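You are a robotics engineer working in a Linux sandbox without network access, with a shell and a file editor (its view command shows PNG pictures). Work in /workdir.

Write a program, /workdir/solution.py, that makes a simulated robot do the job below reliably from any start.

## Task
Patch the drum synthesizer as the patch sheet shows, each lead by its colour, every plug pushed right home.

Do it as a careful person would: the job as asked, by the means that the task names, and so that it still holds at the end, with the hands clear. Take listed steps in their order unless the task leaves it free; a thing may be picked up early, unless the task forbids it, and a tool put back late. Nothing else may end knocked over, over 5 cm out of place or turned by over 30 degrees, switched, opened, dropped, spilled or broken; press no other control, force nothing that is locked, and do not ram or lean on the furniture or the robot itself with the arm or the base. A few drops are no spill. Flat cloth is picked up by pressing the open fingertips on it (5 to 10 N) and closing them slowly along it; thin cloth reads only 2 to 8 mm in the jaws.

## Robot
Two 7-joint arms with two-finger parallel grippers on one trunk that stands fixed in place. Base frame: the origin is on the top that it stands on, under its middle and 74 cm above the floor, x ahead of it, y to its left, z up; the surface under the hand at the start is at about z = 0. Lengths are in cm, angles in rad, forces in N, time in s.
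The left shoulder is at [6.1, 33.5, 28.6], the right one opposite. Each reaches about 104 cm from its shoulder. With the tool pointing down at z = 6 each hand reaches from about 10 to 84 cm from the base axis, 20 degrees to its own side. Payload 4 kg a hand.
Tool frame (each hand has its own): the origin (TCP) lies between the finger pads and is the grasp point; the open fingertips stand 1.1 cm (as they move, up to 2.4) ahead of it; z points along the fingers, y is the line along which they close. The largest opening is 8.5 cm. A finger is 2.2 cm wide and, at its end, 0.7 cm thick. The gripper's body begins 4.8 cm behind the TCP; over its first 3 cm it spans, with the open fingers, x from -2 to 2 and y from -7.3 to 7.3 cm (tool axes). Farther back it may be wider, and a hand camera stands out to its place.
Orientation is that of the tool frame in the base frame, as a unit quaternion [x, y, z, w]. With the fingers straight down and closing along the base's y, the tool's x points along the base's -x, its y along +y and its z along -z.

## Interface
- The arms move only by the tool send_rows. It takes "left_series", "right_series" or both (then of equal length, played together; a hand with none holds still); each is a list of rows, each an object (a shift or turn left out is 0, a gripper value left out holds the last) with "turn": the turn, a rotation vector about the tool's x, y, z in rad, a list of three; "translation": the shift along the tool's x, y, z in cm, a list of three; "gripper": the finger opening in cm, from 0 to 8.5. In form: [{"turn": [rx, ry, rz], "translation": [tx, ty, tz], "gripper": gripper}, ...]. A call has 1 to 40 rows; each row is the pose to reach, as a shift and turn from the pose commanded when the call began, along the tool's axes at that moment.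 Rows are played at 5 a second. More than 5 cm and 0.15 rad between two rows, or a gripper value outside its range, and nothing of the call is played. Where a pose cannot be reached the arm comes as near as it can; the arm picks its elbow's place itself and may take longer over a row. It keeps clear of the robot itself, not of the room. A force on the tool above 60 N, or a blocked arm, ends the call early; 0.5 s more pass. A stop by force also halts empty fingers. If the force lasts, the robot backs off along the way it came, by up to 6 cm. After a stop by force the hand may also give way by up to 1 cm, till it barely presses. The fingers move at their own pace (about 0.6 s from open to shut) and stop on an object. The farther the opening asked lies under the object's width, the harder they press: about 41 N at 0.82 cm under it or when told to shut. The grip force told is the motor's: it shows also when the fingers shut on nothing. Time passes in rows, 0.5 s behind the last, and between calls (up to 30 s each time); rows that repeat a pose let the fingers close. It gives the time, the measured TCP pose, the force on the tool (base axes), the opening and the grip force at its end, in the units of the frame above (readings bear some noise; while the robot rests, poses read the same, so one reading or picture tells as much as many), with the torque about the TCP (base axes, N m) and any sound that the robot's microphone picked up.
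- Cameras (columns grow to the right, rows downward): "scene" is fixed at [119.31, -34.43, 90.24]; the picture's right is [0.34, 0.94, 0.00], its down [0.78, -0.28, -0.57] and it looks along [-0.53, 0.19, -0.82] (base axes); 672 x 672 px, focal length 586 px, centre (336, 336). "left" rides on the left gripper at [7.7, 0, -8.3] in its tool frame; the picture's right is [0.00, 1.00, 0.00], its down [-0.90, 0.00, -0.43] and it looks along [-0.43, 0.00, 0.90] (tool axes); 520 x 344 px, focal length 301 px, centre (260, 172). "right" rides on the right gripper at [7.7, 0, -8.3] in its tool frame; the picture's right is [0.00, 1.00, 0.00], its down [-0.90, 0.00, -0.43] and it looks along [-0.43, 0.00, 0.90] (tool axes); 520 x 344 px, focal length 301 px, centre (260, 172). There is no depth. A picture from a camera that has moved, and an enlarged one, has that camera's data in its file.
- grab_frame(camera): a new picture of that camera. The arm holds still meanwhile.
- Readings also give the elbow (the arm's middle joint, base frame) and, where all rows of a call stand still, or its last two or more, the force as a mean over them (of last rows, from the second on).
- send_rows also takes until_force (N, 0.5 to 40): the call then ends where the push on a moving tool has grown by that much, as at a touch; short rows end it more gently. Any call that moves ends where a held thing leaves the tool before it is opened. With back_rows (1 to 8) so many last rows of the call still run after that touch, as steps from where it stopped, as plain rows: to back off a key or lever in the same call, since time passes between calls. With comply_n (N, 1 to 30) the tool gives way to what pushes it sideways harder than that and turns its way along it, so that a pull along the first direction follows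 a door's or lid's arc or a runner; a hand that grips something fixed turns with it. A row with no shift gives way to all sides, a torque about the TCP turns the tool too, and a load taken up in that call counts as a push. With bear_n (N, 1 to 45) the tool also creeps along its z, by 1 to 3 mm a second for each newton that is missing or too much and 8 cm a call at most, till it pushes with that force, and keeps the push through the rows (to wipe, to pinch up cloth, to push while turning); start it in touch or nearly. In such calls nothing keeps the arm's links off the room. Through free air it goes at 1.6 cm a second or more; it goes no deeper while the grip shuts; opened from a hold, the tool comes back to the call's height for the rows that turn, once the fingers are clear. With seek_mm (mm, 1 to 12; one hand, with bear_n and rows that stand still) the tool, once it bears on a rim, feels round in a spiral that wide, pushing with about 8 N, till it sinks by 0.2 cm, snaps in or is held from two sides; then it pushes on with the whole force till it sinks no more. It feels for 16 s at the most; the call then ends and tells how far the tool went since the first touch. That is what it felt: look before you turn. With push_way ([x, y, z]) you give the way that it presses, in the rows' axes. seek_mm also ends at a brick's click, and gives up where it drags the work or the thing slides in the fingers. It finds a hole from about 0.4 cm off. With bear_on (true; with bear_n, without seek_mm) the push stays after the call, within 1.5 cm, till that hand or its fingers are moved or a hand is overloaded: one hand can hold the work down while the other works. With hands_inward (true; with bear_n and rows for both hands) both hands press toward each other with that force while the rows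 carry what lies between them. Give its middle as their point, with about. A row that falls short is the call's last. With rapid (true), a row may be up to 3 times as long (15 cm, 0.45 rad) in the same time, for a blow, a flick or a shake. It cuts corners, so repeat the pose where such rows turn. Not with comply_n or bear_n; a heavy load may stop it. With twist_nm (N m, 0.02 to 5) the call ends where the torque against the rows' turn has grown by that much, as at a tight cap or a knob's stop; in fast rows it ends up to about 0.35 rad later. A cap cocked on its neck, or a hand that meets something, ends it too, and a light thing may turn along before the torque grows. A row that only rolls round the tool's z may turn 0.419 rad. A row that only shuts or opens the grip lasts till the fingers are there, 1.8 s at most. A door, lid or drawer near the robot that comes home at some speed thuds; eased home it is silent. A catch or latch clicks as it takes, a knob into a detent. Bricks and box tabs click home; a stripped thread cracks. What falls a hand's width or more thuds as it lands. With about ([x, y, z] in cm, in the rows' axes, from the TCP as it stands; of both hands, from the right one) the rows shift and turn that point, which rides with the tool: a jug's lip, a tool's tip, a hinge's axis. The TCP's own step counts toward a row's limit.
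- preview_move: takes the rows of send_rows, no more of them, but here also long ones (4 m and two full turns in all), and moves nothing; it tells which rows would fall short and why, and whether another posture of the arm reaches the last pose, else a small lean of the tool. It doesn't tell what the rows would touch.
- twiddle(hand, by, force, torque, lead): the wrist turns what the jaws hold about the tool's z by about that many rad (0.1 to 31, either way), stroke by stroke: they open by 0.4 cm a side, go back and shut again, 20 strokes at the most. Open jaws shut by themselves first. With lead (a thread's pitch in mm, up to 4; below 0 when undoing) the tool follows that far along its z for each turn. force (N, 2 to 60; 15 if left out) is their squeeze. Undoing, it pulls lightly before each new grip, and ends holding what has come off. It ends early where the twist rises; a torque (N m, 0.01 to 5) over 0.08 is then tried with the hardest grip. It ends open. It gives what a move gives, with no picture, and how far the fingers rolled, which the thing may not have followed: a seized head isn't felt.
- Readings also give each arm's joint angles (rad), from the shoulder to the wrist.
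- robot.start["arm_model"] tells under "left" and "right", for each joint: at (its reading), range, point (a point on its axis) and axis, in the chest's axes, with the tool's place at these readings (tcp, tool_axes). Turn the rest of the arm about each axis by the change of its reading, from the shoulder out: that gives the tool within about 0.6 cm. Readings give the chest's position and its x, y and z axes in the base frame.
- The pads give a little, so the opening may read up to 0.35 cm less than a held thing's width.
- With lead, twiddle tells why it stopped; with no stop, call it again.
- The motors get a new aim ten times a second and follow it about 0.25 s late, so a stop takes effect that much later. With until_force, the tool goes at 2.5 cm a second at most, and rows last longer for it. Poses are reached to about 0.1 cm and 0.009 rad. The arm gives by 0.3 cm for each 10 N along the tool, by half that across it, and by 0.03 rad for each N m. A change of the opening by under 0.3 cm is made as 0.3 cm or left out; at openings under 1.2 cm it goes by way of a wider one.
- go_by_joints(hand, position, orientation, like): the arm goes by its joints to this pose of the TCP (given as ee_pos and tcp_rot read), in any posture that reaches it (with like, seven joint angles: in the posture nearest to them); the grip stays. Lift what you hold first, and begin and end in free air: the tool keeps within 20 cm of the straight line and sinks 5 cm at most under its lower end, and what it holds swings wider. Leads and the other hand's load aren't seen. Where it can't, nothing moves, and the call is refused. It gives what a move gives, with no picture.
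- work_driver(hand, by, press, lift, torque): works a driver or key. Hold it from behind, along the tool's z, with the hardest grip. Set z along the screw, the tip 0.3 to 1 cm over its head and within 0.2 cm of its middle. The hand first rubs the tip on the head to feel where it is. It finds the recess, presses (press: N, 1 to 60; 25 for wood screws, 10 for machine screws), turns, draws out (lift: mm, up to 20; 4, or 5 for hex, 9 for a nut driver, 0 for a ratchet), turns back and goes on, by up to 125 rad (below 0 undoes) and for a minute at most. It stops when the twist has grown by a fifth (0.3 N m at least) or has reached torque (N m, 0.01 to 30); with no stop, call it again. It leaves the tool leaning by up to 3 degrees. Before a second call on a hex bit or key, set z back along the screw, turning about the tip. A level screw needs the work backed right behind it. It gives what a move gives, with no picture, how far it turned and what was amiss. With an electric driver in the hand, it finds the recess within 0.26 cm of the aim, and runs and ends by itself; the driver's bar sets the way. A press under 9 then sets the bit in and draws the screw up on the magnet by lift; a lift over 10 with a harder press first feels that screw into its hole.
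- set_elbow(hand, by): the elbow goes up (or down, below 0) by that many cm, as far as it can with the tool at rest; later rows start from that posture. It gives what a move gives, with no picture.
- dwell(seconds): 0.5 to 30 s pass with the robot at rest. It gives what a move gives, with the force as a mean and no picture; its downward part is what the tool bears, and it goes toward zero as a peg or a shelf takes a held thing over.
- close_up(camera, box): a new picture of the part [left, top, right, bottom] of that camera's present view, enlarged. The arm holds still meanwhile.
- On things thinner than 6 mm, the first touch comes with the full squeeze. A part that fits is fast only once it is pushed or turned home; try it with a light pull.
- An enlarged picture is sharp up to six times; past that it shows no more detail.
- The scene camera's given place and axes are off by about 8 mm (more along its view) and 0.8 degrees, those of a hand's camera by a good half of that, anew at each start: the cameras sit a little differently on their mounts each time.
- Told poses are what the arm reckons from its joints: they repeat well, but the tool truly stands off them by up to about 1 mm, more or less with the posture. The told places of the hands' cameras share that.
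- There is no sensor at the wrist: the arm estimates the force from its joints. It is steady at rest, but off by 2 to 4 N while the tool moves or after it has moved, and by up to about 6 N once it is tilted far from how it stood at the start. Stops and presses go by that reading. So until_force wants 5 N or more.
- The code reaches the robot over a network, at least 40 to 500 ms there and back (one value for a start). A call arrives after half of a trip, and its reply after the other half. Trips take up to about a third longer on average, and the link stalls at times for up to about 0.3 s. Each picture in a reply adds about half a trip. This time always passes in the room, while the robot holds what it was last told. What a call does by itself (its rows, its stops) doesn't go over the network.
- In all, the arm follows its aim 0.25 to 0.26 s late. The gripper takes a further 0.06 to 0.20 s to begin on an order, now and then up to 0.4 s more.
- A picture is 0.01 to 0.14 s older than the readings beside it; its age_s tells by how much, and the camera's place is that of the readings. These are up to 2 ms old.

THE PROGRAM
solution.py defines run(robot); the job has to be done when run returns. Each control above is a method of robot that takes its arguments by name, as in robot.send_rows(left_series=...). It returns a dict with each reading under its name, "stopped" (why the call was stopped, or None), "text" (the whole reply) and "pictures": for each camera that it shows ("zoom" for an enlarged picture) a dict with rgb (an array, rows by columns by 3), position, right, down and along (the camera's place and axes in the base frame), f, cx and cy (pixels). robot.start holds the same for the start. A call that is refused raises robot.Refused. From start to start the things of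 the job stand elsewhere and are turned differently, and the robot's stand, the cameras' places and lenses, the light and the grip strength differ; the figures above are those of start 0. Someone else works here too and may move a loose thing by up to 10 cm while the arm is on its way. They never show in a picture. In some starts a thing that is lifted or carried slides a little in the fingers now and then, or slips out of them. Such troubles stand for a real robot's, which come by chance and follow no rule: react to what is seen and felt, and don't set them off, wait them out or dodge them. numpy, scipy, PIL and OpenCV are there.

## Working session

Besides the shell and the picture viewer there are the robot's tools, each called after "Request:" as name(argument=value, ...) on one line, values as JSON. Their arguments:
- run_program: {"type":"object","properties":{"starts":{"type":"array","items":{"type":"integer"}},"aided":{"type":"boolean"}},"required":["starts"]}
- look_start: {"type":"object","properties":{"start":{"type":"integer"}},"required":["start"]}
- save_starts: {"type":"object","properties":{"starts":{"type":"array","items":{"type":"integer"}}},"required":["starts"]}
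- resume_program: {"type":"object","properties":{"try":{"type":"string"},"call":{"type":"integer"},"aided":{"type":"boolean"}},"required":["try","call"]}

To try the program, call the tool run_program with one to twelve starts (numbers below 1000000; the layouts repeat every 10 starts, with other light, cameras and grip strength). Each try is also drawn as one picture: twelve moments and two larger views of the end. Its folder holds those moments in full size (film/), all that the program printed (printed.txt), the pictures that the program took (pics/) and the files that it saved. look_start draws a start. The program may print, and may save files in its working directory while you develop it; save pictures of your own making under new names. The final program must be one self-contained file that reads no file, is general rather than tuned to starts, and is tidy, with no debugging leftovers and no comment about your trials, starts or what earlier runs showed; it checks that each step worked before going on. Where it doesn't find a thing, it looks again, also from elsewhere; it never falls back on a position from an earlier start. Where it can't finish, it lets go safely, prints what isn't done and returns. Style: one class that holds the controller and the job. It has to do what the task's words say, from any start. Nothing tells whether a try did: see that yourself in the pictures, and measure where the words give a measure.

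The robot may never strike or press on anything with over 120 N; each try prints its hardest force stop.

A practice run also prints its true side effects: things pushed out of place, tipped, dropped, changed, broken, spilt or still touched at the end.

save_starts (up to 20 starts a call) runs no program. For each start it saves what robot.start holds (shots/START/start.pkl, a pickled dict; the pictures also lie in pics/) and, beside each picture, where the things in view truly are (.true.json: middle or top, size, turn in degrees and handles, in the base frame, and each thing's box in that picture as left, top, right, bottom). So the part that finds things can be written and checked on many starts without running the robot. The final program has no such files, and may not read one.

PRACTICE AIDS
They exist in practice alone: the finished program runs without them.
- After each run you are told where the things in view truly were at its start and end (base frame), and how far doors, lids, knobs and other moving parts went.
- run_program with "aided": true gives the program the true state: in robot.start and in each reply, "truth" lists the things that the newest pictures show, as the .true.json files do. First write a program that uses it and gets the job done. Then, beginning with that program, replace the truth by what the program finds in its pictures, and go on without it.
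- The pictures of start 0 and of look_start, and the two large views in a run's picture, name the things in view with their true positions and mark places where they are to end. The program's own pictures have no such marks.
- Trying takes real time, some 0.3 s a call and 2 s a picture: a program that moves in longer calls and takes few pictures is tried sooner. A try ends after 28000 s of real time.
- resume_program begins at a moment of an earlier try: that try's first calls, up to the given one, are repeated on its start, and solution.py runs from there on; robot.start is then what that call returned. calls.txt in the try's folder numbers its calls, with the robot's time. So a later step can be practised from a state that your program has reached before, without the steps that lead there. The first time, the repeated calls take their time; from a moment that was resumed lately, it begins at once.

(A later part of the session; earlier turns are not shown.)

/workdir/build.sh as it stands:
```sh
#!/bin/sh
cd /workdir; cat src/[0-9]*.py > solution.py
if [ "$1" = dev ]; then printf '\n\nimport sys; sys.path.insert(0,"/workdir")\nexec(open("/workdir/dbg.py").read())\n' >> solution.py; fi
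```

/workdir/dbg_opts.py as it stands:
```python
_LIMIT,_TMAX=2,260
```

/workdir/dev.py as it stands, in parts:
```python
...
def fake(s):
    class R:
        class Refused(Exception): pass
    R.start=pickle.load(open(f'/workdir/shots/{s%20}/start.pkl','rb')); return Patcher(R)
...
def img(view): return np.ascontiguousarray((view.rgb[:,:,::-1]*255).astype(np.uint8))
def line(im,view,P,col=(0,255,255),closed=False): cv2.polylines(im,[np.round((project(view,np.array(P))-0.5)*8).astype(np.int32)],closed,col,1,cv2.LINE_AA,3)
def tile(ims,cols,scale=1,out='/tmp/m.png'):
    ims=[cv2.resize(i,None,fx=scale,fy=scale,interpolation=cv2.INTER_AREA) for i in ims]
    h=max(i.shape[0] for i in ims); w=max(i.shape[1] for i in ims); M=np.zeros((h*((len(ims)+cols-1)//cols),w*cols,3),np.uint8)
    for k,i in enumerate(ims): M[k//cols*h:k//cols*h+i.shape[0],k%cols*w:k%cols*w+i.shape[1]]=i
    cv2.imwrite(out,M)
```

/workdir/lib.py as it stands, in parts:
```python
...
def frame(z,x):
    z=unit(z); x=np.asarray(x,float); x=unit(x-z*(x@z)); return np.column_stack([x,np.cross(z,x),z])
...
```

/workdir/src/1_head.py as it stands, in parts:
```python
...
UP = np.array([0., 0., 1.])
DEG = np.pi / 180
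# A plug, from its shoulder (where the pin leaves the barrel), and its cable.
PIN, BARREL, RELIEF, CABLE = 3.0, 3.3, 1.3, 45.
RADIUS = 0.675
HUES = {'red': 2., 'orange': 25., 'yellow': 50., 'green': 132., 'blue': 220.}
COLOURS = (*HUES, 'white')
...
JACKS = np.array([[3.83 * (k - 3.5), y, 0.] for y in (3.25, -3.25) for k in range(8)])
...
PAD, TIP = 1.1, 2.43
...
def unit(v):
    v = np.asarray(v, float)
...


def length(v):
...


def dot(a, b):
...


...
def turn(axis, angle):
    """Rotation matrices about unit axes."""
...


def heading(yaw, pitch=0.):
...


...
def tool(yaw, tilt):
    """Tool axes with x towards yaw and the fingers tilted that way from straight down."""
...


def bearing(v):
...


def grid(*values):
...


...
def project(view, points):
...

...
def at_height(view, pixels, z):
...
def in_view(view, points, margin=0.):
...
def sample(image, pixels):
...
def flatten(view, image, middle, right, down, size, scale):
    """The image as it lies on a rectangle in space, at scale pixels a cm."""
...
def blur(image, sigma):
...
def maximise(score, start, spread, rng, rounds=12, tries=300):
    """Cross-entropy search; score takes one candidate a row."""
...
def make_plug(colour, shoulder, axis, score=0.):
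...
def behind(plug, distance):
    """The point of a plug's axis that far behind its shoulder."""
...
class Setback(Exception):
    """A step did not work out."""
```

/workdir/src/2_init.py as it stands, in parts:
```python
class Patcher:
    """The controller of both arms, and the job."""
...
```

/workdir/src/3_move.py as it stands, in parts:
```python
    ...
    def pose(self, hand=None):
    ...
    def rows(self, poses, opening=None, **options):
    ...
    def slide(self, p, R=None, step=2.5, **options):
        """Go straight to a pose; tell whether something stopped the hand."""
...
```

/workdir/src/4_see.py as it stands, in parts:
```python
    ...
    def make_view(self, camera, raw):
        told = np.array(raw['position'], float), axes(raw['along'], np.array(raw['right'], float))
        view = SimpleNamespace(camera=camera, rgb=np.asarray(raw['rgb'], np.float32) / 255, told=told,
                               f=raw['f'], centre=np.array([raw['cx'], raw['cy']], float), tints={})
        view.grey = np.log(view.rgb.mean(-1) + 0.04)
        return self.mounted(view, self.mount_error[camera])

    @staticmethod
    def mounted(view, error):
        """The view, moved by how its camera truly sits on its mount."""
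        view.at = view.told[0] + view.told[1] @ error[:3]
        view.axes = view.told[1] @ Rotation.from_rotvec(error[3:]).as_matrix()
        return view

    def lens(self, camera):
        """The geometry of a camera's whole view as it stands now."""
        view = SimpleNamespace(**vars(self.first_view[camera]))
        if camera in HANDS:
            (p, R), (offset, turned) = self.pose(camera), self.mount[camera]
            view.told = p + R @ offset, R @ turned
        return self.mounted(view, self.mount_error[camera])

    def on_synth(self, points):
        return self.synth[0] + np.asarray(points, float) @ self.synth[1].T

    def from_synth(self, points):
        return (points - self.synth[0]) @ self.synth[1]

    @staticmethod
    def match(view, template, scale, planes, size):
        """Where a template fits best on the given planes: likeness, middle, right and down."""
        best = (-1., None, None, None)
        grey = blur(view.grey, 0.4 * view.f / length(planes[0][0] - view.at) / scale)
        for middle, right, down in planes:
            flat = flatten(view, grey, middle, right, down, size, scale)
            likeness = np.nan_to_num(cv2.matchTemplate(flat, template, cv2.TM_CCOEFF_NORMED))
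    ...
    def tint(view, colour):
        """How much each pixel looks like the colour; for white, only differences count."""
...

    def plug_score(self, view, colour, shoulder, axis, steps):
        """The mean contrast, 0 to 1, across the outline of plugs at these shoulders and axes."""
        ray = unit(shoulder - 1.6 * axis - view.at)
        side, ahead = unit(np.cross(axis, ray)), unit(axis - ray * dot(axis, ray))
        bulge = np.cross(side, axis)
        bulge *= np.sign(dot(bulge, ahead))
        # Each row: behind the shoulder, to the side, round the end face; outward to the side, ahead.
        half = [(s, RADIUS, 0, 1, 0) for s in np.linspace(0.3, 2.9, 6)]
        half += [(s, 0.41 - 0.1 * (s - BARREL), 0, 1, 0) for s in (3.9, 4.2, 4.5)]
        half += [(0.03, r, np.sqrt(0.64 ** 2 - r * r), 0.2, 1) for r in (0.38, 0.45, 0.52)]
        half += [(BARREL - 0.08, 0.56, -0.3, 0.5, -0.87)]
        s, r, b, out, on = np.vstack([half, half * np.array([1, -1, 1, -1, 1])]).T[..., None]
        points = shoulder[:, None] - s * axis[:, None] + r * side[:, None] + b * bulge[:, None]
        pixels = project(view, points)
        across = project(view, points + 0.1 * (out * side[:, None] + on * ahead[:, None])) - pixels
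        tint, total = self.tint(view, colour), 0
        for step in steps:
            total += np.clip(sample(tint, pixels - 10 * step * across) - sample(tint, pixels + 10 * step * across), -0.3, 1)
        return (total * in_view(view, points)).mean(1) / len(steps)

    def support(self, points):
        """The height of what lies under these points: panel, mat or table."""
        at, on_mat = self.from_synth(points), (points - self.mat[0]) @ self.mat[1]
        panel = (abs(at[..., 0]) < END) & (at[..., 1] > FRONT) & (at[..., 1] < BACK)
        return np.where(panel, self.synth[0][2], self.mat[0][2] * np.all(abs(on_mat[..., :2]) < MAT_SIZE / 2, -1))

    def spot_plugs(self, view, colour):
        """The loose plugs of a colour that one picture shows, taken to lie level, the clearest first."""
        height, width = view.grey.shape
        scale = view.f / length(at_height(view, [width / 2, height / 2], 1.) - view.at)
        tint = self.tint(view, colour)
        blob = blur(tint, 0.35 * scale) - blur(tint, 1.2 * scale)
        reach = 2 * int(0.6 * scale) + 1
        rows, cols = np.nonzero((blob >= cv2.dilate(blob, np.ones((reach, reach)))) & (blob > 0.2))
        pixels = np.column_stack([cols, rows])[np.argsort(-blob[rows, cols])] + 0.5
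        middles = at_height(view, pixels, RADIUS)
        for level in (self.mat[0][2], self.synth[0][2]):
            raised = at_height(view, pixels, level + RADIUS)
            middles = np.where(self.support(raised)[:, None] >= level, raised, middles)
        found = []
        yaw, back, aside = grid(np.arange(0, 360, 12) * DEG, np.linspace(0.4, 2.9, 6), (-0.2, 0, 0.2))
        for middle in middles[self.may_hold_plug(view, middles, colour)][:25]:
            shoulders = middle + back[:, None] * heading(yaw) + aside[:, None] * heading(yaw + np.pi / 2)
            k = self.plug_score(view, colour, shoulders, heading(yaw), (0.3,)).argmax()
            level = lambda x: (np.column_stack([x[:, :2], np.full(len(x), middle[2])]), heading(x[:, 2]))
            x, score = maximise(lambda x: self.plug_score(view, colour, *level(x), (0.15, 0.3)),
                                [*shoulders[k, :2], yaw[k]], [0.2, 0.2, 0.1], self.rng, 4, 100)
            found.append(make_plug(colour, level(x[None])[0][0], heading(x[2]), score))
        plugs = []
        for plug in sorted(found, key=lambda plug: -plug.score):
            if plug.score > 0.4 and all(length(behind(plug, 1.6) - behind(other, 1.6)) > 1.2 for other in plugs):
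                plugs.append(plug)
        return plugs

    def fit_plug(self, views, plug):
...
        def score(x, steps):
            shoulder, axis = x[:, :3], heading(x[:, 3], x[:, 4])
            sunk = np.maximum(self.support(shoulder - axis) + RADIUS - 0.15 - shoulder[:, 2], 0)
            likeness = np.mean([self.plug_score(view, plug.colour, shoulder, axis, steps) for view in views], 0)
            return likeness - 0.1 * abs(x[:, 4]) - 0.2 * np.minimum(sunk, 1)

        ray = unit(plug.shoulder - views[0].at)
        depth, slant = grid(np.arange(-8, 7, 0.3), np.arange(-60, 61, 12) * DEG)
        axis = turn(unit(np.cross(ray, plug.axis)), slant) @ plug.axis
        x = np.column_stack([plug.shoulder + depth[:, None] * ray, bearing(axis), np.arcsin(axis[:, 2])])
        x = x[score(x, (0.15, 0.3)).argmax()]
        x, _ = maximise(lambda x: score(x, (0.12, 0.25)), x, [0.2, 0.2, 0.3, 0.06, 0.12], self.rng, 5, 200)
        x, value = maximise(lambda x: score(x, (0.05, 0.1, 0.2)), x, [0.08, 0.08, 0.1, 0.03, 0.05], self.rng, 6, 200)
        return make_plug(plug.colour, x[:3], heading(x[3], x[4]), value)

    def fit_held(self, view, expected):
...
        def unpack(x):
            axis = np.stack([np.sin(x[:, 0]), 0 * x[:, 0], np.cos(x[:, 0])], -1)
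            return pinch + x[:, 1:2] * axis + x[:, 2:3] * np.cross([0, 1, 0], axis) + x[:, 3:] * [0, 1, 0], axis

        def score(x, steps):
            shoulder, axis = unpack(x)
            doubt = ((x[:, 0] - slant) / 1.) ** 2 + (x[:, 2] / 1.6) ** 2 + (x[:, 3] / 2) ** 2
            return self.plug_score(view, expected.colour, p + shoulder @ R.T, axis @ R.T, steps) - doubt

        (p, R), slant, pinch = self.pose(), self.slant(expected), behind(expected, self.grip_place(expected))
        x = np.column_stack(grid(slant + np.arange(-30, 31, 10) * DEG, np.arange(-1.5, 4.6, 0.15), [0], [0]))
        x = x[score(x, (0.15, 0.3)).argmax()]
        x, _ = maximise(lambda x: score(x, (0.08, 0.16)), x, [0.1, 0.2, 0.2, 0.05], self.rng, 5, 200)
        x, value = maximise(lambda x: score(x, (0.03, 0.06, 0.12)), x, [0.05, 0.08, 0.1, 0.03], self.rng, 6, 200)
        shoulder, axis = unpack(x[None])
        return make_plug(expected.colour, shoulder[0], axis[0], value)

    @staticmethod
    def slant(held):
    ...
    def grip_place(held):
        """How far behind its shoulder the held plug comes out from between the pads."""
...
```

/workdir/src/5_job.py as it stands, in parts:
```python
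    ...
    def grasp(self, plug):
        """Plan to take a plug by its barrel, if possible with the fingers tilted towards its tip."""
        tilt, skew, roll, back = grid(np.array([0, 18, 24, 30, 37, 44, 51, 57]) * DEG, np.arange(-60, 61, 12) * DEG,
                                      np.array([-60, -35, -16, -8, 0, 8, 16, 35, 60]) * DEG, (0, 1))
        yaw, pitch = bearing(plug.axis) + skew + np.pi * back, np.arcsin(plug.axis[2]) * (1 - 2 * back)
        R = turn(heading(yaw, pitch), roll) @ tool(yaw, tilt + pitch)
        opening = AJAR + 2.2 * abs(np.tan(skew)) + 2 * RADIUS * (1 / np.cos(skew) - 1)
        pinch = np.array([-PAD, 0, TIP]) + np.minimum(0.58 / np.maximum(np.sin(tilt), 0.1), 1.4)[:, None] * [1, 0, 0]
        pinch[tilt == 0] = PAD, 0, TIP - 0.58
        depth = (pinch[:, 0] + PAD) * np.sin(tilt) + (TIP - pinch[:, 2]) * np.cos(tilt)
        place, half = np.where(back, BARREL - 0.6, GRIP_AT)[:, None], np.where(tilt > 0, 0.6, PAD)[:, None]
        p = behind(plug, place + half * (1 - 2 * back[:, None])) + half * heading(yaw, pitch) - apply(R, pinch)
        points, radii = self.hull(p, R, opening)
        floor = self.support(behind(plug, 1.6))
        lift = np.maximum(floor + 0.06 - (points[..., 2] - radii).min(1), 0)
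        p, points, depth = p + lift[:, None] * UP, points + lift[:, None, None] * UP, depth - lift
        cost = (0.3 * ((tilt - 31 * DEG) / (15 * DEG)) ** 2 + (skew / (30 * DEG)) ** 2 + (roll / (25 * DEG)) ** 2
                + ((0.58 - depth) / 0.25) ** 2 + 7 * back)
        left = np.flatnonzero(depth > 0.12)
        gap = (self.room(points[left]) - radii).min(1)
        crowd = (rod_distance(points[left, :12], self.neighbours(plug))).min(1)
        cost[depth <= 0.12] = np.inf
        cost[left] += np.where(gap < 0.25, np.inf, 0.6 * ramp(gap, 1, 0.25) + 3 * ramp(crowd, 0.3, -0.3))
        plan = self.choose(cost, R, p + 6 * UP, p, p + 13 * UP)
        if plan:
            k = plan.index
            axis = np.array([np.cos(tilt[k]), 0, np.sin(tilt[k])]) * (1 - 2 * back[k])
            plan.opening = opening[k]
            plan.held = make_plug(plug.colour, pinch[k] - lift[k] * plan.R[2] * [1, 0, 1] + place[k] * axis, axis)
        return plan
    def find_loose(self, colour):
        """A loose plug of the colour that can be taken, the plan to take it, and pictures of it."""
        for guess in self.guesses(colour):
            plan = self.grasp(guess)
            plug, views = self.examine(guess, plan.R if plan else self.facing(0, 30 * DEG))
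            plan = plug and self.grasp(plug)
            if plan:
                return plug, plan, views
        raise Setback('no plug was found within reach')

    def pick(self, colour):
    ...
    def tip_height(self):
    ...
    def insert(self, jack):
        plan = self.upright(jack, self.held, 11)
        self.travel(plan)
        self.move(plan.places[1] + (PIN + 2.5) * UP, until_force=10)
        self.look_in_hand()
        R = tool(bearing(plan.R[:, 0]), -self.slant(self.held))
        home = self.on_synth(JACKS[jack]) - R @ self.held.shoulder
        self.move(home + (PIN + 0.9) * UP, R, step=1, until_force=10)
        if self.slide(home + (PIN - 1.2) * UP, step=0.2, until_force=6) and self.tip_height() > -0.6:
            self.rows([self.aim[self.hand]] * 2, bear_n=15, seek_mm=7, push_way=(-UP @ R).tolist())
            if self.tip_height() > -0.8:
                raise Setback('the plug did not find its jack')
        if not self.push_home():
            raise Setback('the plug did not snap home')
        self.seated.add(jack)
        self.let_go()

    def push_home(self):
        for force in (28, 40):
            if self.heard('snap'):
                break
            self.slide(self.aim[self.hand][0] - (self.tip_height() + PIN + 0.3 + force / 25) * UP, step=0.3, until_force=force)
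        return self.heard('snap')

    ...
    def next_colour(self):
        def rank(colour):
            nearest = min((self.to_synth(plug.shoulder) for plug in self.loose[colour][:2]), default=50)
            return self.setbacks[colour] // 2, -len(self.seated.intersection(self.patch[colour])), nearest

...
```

```bash
cd /workdir; cat runs/015_start0/log.txt | cut -c1-250
```

```text
   9    23 adjust 0.012 [16, 14] [ 58.57 -14.94   6.68] 134.78 {'scene': array([ 0.13, -0.39,  0.39, -0.79, -0.52,  0.22]), 'right': array([ 0.08, -0.04, -0.48,  0.06,  0.06,  0.1 ])}
  11    30 adjust 0.014 [16, 14, 15] [ 58.41 -14.53   6.68] 134.72 {'scene': array([ 0.28, -0.57,  0.59, -0.76, -0.42,  0.25]), 'right': array([-0.28,  0.07, -0.47,  0.03, -0.05,  0.12])}
  13    34 adjust 0.014 [16, 14, 15, 13] [ 58.42 -14.53   6.68] 134.70 {'scene': array([ 0.27, -0.57,  0.58, -0.76, -0.41,  0.27]), 'right': array([-0.29,  0.07, -0.47,  0.04, -0.04,  0.14])}
  15    38 adjust 0.014 [16, 14, 15, 13, 16] [ 58.41 -14.53   6.68] 134.71 {'scene': array([ 0.27, -0.57,  0.59, -0.76, -0.42,  0.26]), 'right': array([-0.3 ,  0.05, -0.47,  0.  , -0.01,  0.13])}
  16    38 ===== yellow []
  18    38 confirm ['[ 21.5 -12.   -4.9]@270,0 s0.90', '[ 25.7 -12.   -4.9]@270,0 s0.91']
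  22    49 examine [ 21.5 -12.1  -4.5]@270,-6 s0.55 guess off 0.4 ERR [0.18 0.17 0.34] yaw -1 pitch -6
  22    49 grasp right cost 0.6 tilt 18 skew 3 roll 8 open 2.4 q [ 0.8  0.7 -0.   1.6  0.3  0.5 -0.2]
  28    63    stop stopped in row 1 (right hand): the held thing left the tool; the commanded pose is now the measured one   [21.9 -9.8 -1.7] w0.00
          >> yellow lead: the fingers did not close on the barrel
  29    64 recover
  30    68 ===== yellow []
  32    68 confirm ['[ 21.5 -12.1  -4.9]@271,0 s0.91', '[ 25.7 -12.   -4.9]@270,0 s0.90']
  36    76 examine [ 21.7 -12.   -4.5]@269,-4 s0.58 guess off 0.5 ERR [-0.06  0.1   0.41] yaw -2 pitch -4
  36    76 grasp right cost 0.4 tilt 26 skew -8 roll 8 open 2.9 q [ 0.9  0.7 -0.   1.7  0.7  0.4 -0.9]
          >> yellow lead: the fingers did not close on the barrel
  43    89 recover
  44    93 ===== red []
  47    93 confirm ['[-24.5  -4.4  -6. ]@269,0 s1.00', '[-28.7  -4.3  -6. ]@268,0 s1.00', '[-22.5  20.1  -6. ]@95,0 s0.58']
  47    93    route vias 1
  52   108 examine [-24.1  -4.6  -5.9]@269,-4 s0.75 guess off 0.4 ERR [ 0.03 -0.1   0.07] yaw -0 pitch -4
  52   108 grasp right cost 0.2 tilt 26 skew 0 roll 0 open 2.4 q [-0.1  1.  -0.   1.2 -0.5  0.8  1.2]
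  60   122   held b60 s0.71 B[0.64 2.43] y0.07 sc0.77 w1.33 | exp b60 s1.30 B[0.06 2.43] | true b64 s1.65 B[-0.3   2.43] TIPERR [-0.03  0.1  -0.19]
  60   122 lay_down
  62   136    stop touch 7  tip -5.45 [-26.9 -13.9  -3.7] w1.33
  64   140 ===== red []
  68   140 confirm ['[-27.6 -14.   -6. ]@249,0 s0.94', '[-29.9  -0.1  -6. ]@240,0 s0.91', '[-14.3   7.4   0.7]@53,0 s0.61']
  72   150 examine [-27.2 -13.9  -5.8]@247,0 s0.77 guess off 0.5 ERR [ 0.1  -0.11  0.2 ] yaw -1 pitch 0
  72   150 grasp right cost 0.2 tilt 30 skew 0 roll 0 open 2.4 q [ 0.   1.  -0.   1.  -0.3  0.6  0.5]
  80   165   held b59 s0.83 B[0.64 2.43] y0.08 sc0.76 w1.33 | exp b60 s1.30 B[0.06 2.43] | true b60 s1.64 B[-0.36  2.43] TIPERR [ 0.28  0.2  -0.36]
  80   165 stand_up
  86   181   held b32 s0.46 B[0.69 2.43] y0.01 sc0.72 w1.33 | exp b34 s0.83 B[0.64 2.43] | true b23 s1.73 B[-0.37  2.43] TIPERR [ 1.2  -1.45 -1.04]
  86   181 insert 0
  89   190   held b30 s0.54 B[0.6  2.43] y-0.01 sc0.49 w1.33 | exp b32 s0.46 B[0.69 2.43] | true b30 s1.61 B[-0.45  2.43] TIPERR [ 0.53  0.09 -0.94]
  91   194    stop touch 6  tip 0.61 [-12.8   2.9   6.5] w1.33
  92   212    heard None  tip 0.51 [-12.6   2.2   6.4] w1.33
          >> red lead: the plug did not find its jack
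  92   212 recover
  93   214 lay_down
  95   232    stop touch 7  tip -3.76 [-10.4 -14.8  -2.3] w1.33
  97   236 ===== orange []
  99   236 confirm ['[-28.6  14.4  -6. ]@280,0 s0.90', '[-32.7  13.6  -6. ]@281,0 s0.98']
  99   236    route vias 1
 104   253 examine [-28.3  14.   -5.7]@280,-0 s0.60 guess off 0.6 ERR [0.04 0.   0.28] yaw -1 pitch -0
 104   253 grasp right cost 0.2 tilt 30 skew 0 roll -0 open 2.4 q [-0.6  0.9 -0.3  1.3 -0.3  0.9  1.6]
 109   264    stop touch 7   [-28.9  16.4  -3.1] w2.40
          >> orange lead: something is under the fingers
 109   264 recover
 110   268 END 0 {'red': 2, 'orange': 1, 'yellow': 2, 'green': 0, 'blue': 0, 'white': 0} cpu 13
```

```bash
cd /workdir; ./build.sh; cat >> dev.py <<'E'
def mkview(d):
    v=SimpleNamespace(**d); v.rgb=d['rgb'].astype(np.float32)/255; v.tints={}; v.grey=np.log(v.rgb.mean(-1)+0.04); return v
def data(pat):
    out=[]
    for f in sorted(glob.glob(f'/workdir/runs/{pat}/data.pkl')): out+=[(f.split('/')[-2],)+d for d in pickle.load(open(f,'rb'))]
    return out
def strip(v,p,image=None,scale=40):
    ray=unit(p.shoulder-v.at); side=unit(np.cross(p.axis,ray))
    return flatten(v,v.rgb if image is None else image,behind(p,1.0),side,-p.axis,(3.5,9.5),scale)
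E
python3 - <<'E'
from dev import *
ims=[]
for run,kind,a,b,t,views,w in data('015_start0'):
    if kind=='lying':
        for v in map(mkview,views):
            im=np.ascontiguousarray((strip(v,t)[:,:,::-1]*255).astype(np.uint8))
            for s in(-3,0,3.3,4.6): cv2.line(im,(0,int((s-1+4.75)*40)),(20,int((s-1+4.75)*40)),(255,255,0))
            for r in(-.675,.675): cv2.line(im,(int((1.75+r)*40),0),(int((1.75+r)*40),140),(255,255,0))
            ims.append(im); ims.append(cv2.cvtColor((strip(v,t,Patcher.tint(v,t.colour))*255).astype(np.uint8),cv2.COLOR_GRAY2BGR))
tile(ims,10)
E
```

```text
(no output)
```

View /tmp/m.png

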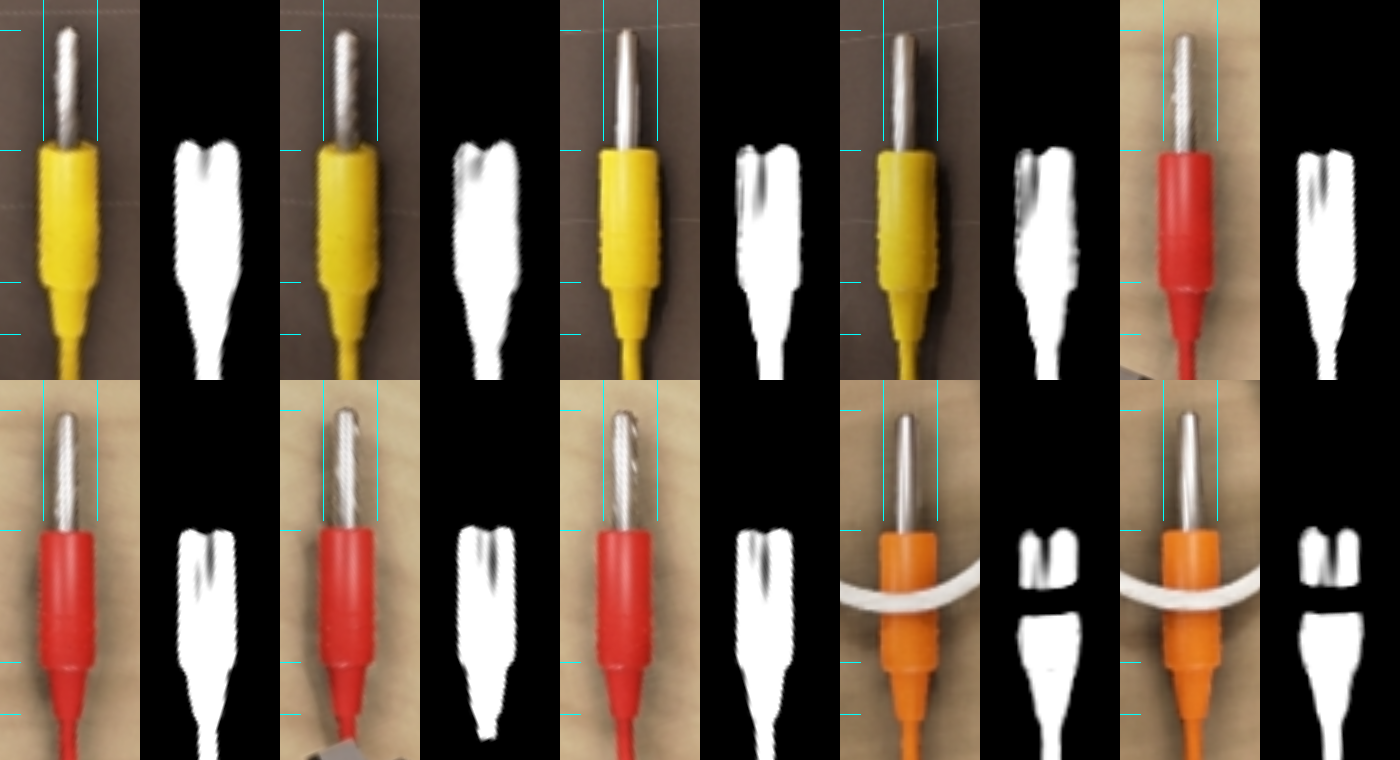

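```bash
cd /workdir; python3 - <<'E'
from dev import *
W=[];rows=[]
ims=[]
for run,kind,a,b,t,views,w in data('015_start0'):
    wv=np.cos((HUES[t.colour]-np.array([0,120,240]))*DEG).astype(np.float32)*2/3
    if kind=='lying' and t.colour!='orange':
        for v in map(mkview,views):
            s=strip(v,t,v.rgb@wv,100); g=np.gradient(blur(s,2),axis=1)
            W.append((g[:,175:].argmin(1)+175-g[:,:175].argmax(1))/200)
            c=s[:,125:140].mean(1)+s[:,210:225].mean(1); gc=np.gradient(c); c2=s[:,113:120].mean(1)+s[:,230:237].mean(1)
            ray=unit(t.shoulder-v.at)
            print(t.colour,'front %.2f rear %.2f  ray.axis %.2f'%((gc[300:450].argmax()+300)/100-3.75,(np.gradient(c2)[650:760].argmin()+650)/100-3.75,ray@t.axis))
    if kind=='held':
        v=mkview(views); p,R=w; im=img(v)
        for pl,col in((t,(0,255,0)),(b,(255,255,0))):
            for s in(-3,0,3.3,4.6):
                r={-3:.3,4.6:.33}.get(s,.675); a=np.linspace(0,6.283,24)[:,None]
                line(im,v,p+(behind(pl,s)+r*(np.cos(a)*[0,1,0]+np.sin(a)*np.cross([0,1,0],pl.axis)))@R.T,col)
        ims.append(cv2.resize(im[:,160:360],None,fx=2,fy=2,interpolation=cv2.INTER_CUBIC))
W=np.median(W,0)
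print([(round(k/100-3.75,2),round(float(W[k]),3)) for k in range(385,900,15)])
tile(ims,4)
E
```

```text
yellow front -0.09 rear 3.40  ray.axis -0.24
yellow front -0.11 rear 3.50  ray.axis -0.24
yellow front -0.01 rear 3.50  ray.axis 0.03
yellow front 0.03 rear 3.49  ray.axis 0.02
red front 0.08 rear 3.43  ray.axis 0.02
red front 0.01 rear 3.46  ray.axis 0.02
red front -0.04 rear 3.37  ray.axis -0.01
red front 0.00 rear 3.36  ray.axis -0.00
[(0.1, 0.67), (0.25, 0.702), (0.4, 0.698), (0.55, 0.698), (0.7, 0.695), (0.85, 0.7), (1.0, 0.702), (1.15, 0.698), (1.3, 0.708), (1.45, 0.698), (1.6, 0.695), (1.75, 0.7), (1.9, 0.712), (2.05, 0.718), (2.2, 0.705), (2.35, 0.708), (2.5, 0.708), (2.65, 0.705), (2.8, 0.708), (2.95, 0.708), (3.1, 0.702), (3.25, 0.675), (3.4, 0.635), (3.55, 0.505), (3.7, 0.47), (3.85, 0.438), (4.0, 0.427), (4.15, 0.398), (4.3, 0.38), (4.45, 0.367), (4.6, 0.325), (4.75, 0.247), (4.9, 0.207), (5.05, 0.198), (5.2, 0.212)]
```

View /tmp/m.png

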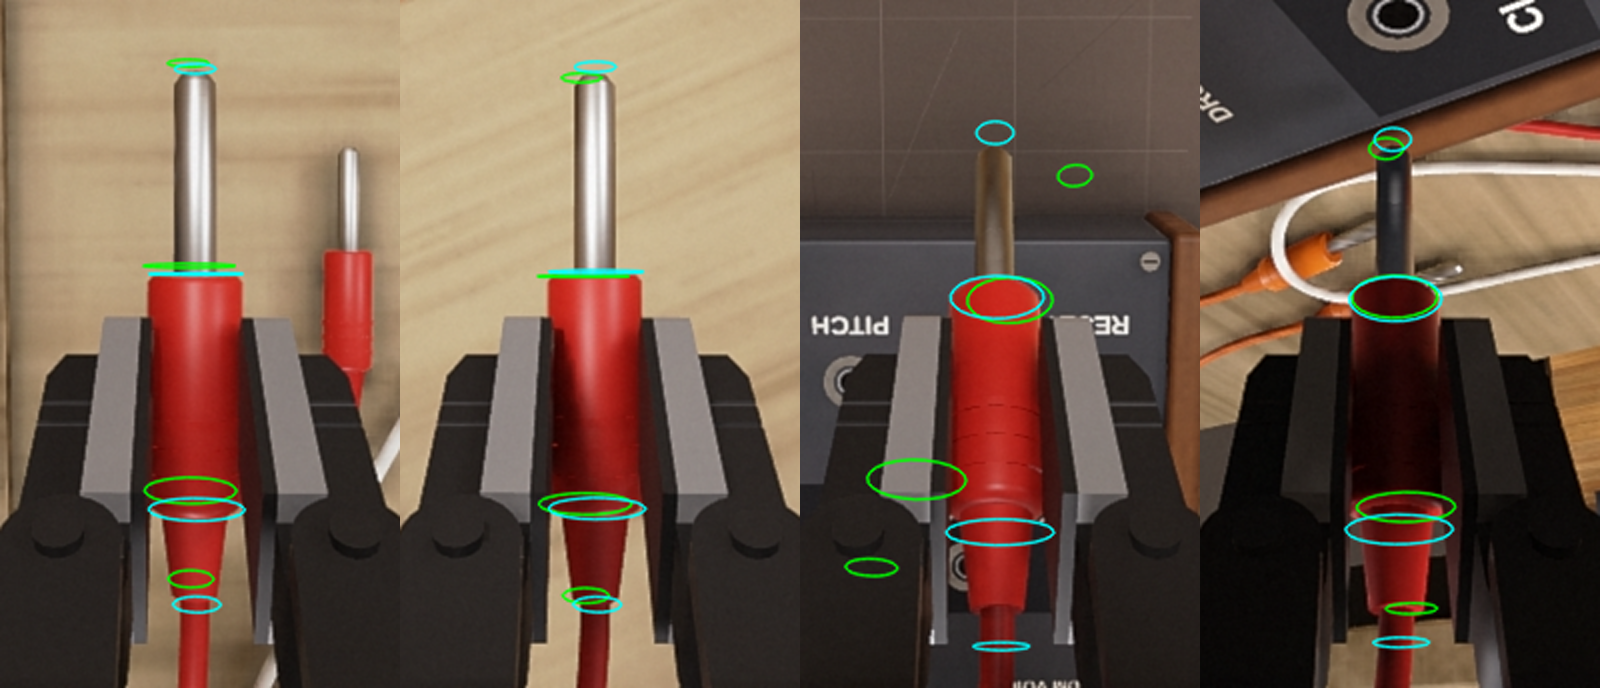

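```bash
cd /workdir; python3 - <<'E'
s=open('src/1_head.py').read()
s=s.replace("""PIN, BARREL, RELIEF, CABLE = 3.0, 3.3, 1.3, 45.
RADIUS = 0.675
""","""PIN, BARREL, RELIEF, CABLE = 3.0, 3.4, 1.25, 45.
RADIUS = 0.7
# Points on one side of its outline: behind the shoulder, to the side, round the end; outward to the side, ahead.
BODY_OUTLINE = np.array([*((s, RADIUS, 0, 1, 0) for s in (0.3, 0.7, 1.2, 1.8, 2.4, 3.0)),
                         (3.85, 0.45, 0, 1, 0), (4.15, 0.4, 0, 1, 0), (4.45, 0.36, 0, 1, 0),
                         (0.02, 0.4, 0.5, 0.1, 1), (0.02, 0.46, 0.44, 0.1, 1), (0.02, 0.52, 0.37, 0.2, 1),
                         (3.38, 0.57, -0.34, 0.3, -0.95), (3.36, 0.62, -0.26, 0.4, -0.9), (4.65, 0.28, -0.19, 0.3, -0.95)])
PIN_OUTLINE = np.array([(-0.8, 0.32, 0, 1, 0), (-1.7, 0.32, 0, 1, 0), (-2.4, 0.32, 0, 1, 0),
                        (-2.95, 0.04, 0.18, 0, 1), (-2.95, 0.12, 0.14, 0.2, 1)])
""")
open('src/1_head.py','w').write(s)
s=open('src/4_see.py').read()
a=s.index("    def plug_score"); b=s.index("    def support")
s=s[:a]+'''    @staticmethod
    def contrast(view, image, outline, shoulder, axis, steps):
        """Inside less outside, at each step across each point of the outlines of plugs."""
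        ray = unit(shoulder - 1.6 * axis - view.at)
        side, ahead = unit(np.cross(axis, ray)), unit(axis - ray * dot(axis, ray))
        bulge = np.cross(side, axis)
        bulge *= np.sign(dot(bulge, ahead))
        s, r, b, out, on = np.vstack([outline, outline * [1, -1, 1, -1, 1]]).T[..., None]
        points = shoulder[:, None] - s * axis[:, None] + r * side[:, None] + b * bulge[:, None]
        pixels = project(view, points)
        across = 10 * (project(view, points + 0.1 * (out * side[:, None] + on * ahead[:, None])) - pixels)
        differences = [sample(image, pixels - step * across) - sample(image, pixels + step * across) for step in steps]
        return np.hstack(differences * in_view(view, points)[None])

    def plug_score(self, view, colour, shoulder, axis, steps=(0.15, 0.3)):
        """How well, from 0 to 1, plugs at these shoulders and axes match a patch of the colour."""
        return np.clip(self.contrast(view, self.tint(view, colour), BODY_OUTLINE, shoulder, axis, steps), -0.3, 1).mean(1)

    def edge_score(self, view, colour, shoulder, axis, steps):
        """How well their outlines lie on edges; this is exact, but only tells near the right place."""
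        if colour not in view.inks:
            weights = [0, 0, 1] if colour == 'white' else np.cos((HUES[colour] - np.array([0, 120, 240])) * DEG)
            view.inks[colour] = blur(view.rgb @ np.float32(weights), 0.6)
        body = self.contrast(view, view.inks[colour], BODY_OUTLINE, shoulder, axis, steps)
        pin = abs(self.contrast(view, view.grey, PIN_OUTLINE, shoulder, axis, steps))
        return 0.75 * (body / (abs(body) + 0.1)).mean(1) + 0.25 * (pin / (pin + 0.2)).mean(1)

'''+s[b:]
s=s.replace("tints={})","tints={}, inks={})")
s=s.replace("self.plug_score(view, colour, *level(x), (0.15, 0.3))","self.plug_score(view, colour, *level(x))")
a=s.index("    def fit_plug"); b=s.index("    @staticmethod\n    def slant")
s=s[:a]+'''    def fit_plug(self, views, plug):
        """The place and direction of a plug that fit several pictures, from its outline in the first."""
        def score(x, measure, steps):
            shoulder, axis = x[:, :3], heading(x[:, 3], x[:, 4])
            sunk = np.maximum(self.support(shoulder - axis) + RADIUS - 0.15 - shoulder[:, 2], 0)
            likeness = np.mean([measure(view, plug.colour, shoulder, axis, steps) for view in views], 0)
            return likeness - 0.1 * abs(x[:, 4]) - 0.2 * np.minimum(sunk, 1)

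        ray = unit(plug.shoulder - views[0].at)
        depth, slant = grid(np.arange(-8, 7, 0.3), np.arange(-60, 61, 12) * DEG)
        axis = turn(unit(np.cross(ray, plug.axis)), slant) @ plug.axis
        x = np.column_stack([plug.shoulder + depth[:, None] * ray, bearing(axis), np.arcsin(axis[:, 2])])
        x = x[score(x, self.plug_score, (0.15, 0.3)).argmax()]
        spread = np.array([0.2, 0.2, 0.3, 0.06, 0.12])
        x, value = maximise(lambda x: score(x, self.plug_score, (0.2, 0.3)), x, spread, self.rng, 5, 200)
        x, _ = maximise(lambda x: score(x, self.edge_score, (0.06, 0.12, 0.2)), x, spread * 0.7, self.rng, 9, 200)
        return make_plug(plug.colour, x[:3], heading(x[3], x[4]), value)

    def fit_held(self, view, expected):
        """The plug between the fingers, in the tool frame."""
        def unpack(x):
            axis = np.stack([np.sin(x[:, 0]), 0 * x[:, 0], np.cos(x[:, 0])], -1)
            return pinch + x[:, 1:2] * axis + x[:, 2:3] * np.cross([0, 1, 0], axis) + x[:, 3:] * [0, 1, 0], axis

        def score(x, steps):
            shoulder, axis = unpack(x)
            doubt = np.hypot(np.hypot((x[:, 0] - slant) / 0.15, x[:, 2] / 0.2), np.hypot(x[:, 3] / 0.3, 1))
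            return self.edge_score(view, expected.colour, p + shoulder @ R.T, axis @ R.T, steps) - 0.015 * doubt

        (p, R), slant, pinch = self.pose(), self.slant(expected), behind(expected, self.grip_place(expected))
        x = np.column_stack(grid(slant + np.arange(-36, 37, 6) * DEG, np.arange(-1, 4.4, 0.12), (-0.4, 0, 0.4), [0]))
        x = x[score(x, (0.08, 0.16)).argmax()]
        x, value = maximise(lambda x: score(x, (0.03, 0.06, 0.12)), x, [0.1, 0.2, 0.25, 0.05], self.rng, 12, 250)
        shoulder, axis = unpack(x[None])
        return make_plug(expected.colour, shoulder[0], axis[0], value)

'''+s[b:]
open('src/4_see.py','w').write(s)
s=open('dev.py').read().replace("v.tints={};","v.tints={}; v.inks={};"); open('dev.py','w').write(s)
s=open('dbg.py').read()
s=s.replace("""tt=t and make_plug(t.colour,(t.shoulder-p)@R,t.axis@R)
""","""tt=None
    if t:
        b=P.slant(h)+np.arange(-40,40,0.25)*DEG; A=np.column_stack([np.sin(b),0*b,np.cos(b)]); a=A[(abs(np.arccos(-A@R[2])-np.arccos(-t.axis[2]))+0.02*abs(b-P.slant(h))).argmin()]
        tt=make_plug(t.colour,(t.shoulder-0.8*t.axis-p)@R+0.8*a,a)
""")
open('dbg.py','w').write(s)
E
./build.sh; cat > t8.py <<'E'
from dev import *
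P=fake(0)
for run,kind,a,b,t,views,w in data(sys.argv[1]):
    if not t: continue
    if kind=='lying' and 'l' in sys.argv[2]:
        P.synth,P.mat,P.sheet=w; V=[mkview(v) for v in views]; P.patch={}
        g=P.spot_plugs(V[0],a.colour)
        if not g: print(run,a.colour,'none'); continue
        p=P.fit_plug(V,min(g,key=lambda g:length(g.shoulder-t.shoulder)))
        print(run,a.colour,'s%.2f'%p.score,p.shoulder-t.shoulder,'yaw %.0f pitch %.0f (%.0f)'%(((bearing(p.axis)-bearing(t.axis))/DEG+180)%360-180,(np.arcsin(p.axis[2])-np.arcsin(t.axis[2]))/DEG,np.arcsin(t.axis[2])/DEG))
    if kind=='held' and 'h' in sys.argv[2]:
        P.pose=lambda:w; h=P.fit_held(mkview(views),a)
        d=lambda h:'b%.0f s%.2f B%.2f'%(P.slant(h)/DEG,P.grip_place(h),behind(h,P.grip_place(h))[0])
        print(run,a.colour,d(h),'sc%.2f'%h.score,'| exp',d(a),'| true',d(t),behind(h,-PIN)-behind(t,-PIN))
E
python3 t8.py 015_start0 lh
```

```text
015_start0 yellow s0.97 [ 0.07 -0.02  0.08] yaw -1 pitch 0 (0)
015_start0 yellow s0.97 [-0.    0.    0.22] yaw -1 pitch 0 (0)
015_start0 red s1.00 [-0.   -0.08  0.03] yaw 1 pitch 0 (0)
015_start0 red b62 s1.52 B-0.29 sc0.65 | exp b60 s1.30 B0.06 | true b64 s1.65 B-0.30 [-0.17  0.09  0.04]
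015_start0 red s1.00 [ 0.05 -0.08  0.02] yaw 0 pitch -2 (0)
015_start0 red b60 s1.73 B-0.42 sc0.60 | exp b60 s1.30 B0.06 | true b60 s1.64 B-0.36 [0.03 0.2  0.03]
015_start0 red b53 s1.36 B-0.20 sc0.54 | exp b34 s0.83 B0.64 | true b23 s1.73 B-0.37 [ 1.97 -1.47 -1.36]
015_start0 red b18 s1.06 B0.14 sc0.47 | exp b32 s0.46 B0.69 | true b30 s1.61 B-0.45 [-0.48  0.1  -0.12]
015_start0 orange s0.93 [-0.07 -0.1   0.04] yaw -0 pitch -3 (0)
```

```bash
cd /workdir; python3 - <<'E'
s=open('src/4_see.py').read()
s=s.replace("""            sunk = np.maximum(self.support(shoulder - axis) + RADIUS - 0.15 - shoulder[:, 2], 0)
""","""            lowest = shoulder[:, 2] + np.minimum(PIN * axis[:, 2] + 0.4, np.minimum(-BARREL * axis[:, 2], 0)) - LYING
            gap = lowest - self.support(shoulder - axis)
""").replace("return likeness - 0.1 * abs(x[:, 4]) - 0.2 * np.minimum(sunk, 1)","return likeness - 0.1 * abs(x[:, 4]) - 0.15 * abs(np.clip(gap, -2, 0.4))")
s=s.replace("""    def fit_held(""","""    def covered(self, views, plug):
        \"\"\"Whether another lead lies on the plug or where the fingers have to go.\"\"\"
        s, aside = grid(np.arange(0.5, 3.8, 0.15), np.arange(-1.8, 1.9, 0.15))
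        points = behind(plug, s[:, None]) + aside[:, None] * unit(np.cross(UP, plug.axis))
        for colour in set(self.patch) - {plug.colour}:
            tints = np.array([sample(self.tint(view, colour), project(view, points)[None])[0] for view in views])
            if colour == 'white':
                tints = tints - np.percentile(tints, 80, axis=1, keepdims=True) - 0.3
            if (tints > 0.6).mean(1).min() > 0.02:
                return True
        return False

    def fit_held(""")
s=s.replace("at_height(view, pixels, RADIUS)","at_height(view, pixels, LYING)").replace("level + RADIUS","level + LYING")
open('src/4_see.py','w').write(s)
s=open('src/1_head.py').read()
s=s.replace("RADIUS = 0.7\n","RADIUS, LYING = 0.7, 0.67\n"); open('src/1_head.py','w').write(s)
s=open('src/5_job.py').read()
s=s.replace("np.minimum(0.58 / np.maximum","np.minimum(LYING / np.maximum").replace("PAD, 0, TIP - 0.58","PAD, 0, TIP - LYING").replace("floor + 0.06 -","floor - 0.02 -").replace("((0.58 - depth) / 0.25)","((LYING - depth) / 0.3)").replace("depth > 0.12","depth > 0.2").replace("depth <= 0.12","depth <= 0.2")
s=s.replace("""            plan = plug and self.grasp(plug)
            if plan:
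""","""            plan = plug and self.grasp(plug)
            if plan and self.setbacks[colour] < 2 and self.covered(views, plug):
                raise Setback('another lead lies in the way')
            if plan:
""")
s=s.replace("self.setbacks[colour] // 2, -len","self.setbacks[colour], -len")
a=s.index("        R = tool(bearing(plan.R[:, 0]), -self.slant(self.held))"); b=s.index("        if not self.push_home():")
s=s[:a]+"""        R = tool(bearing(plan.R[:, 0]), -self.slant(self.held))
        entered = self.lower_into(jack, R)
        if not entered and 0.2 < abs(self.tip_height()) < 1.2:
            # The camera gives the line on which the tip lies; the touch tells where on that line.
            line = behind(self.held, -PIN) - self.mount[self.hand][0]
            self.held.shoulder = self.held.shoulder - line * self.tip_height() / (R @ line)[2]
            entered = self.lower_into(jack, R)
        if not entered:
            self.rows([self.aim[self.hand]] * 2, bear_n=15, seek_mm=7, push_way=(-UP @ R).tolist())
            if self.tip_height() > -0.8:
                raise Setback('the plug did not find its jack')
"""+s[b:]
s=s.replace("""    def push_home(self):""","""    def lower_into(self, jack, R):
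        \"\"\"Lower the held plug gently at its jack; tell whether the pin went in.\"\"\"
        home = self.on_synth(JACKS[jack]) - R @ self.held.shoulder
        self.slide(home + (PIN + 1.1) * UP, R, step=1, until_force=10)
        self.slide(home + (PIN - 1.5) * UP, step=0.25, until_force=6)
        return self.tip_height() < -0.7

    def push_home(self):""")
open('src/5_job.py','w').write(s)
E
./build.sh; python3 - <<'E'
from dev import *
P=fake(0); P.patch=dict.fromkeys(COLOURS)
for run,kind,a,b,t,views,w in data('015_start0'):
    if kind=='lying': print(a.colour,P.covered([mkview(v) for v in views],t))
E
python3 t8.py 015_start0 l; echo "_LIMIT,_TMAX=99,560" > dbg_opts.py;  ./build.sh dev
```

```text
yellow False
yellow False
red False
red False
orange True
015_start0 yellow s0.96 [ 0.06 -0.05  0.01] yaw -0 pitch 1 (0)
015_start0 yellow s0.94 [ 0.02 -0.05  0.11] yaw -0 pitch 3 (0)
015_start0 red s1.00 [ 0.   -0.09 -0.03] yaw 0 pitch -2 (0)
015_start0 red s0.99 [ 0.04 -0.09 -0.03] yaw 0 pitch -1 (0)
015_start0 orange s0.92 [-0.07 -0.1  -0.03] yaw -0 pitch -3 (0)
```

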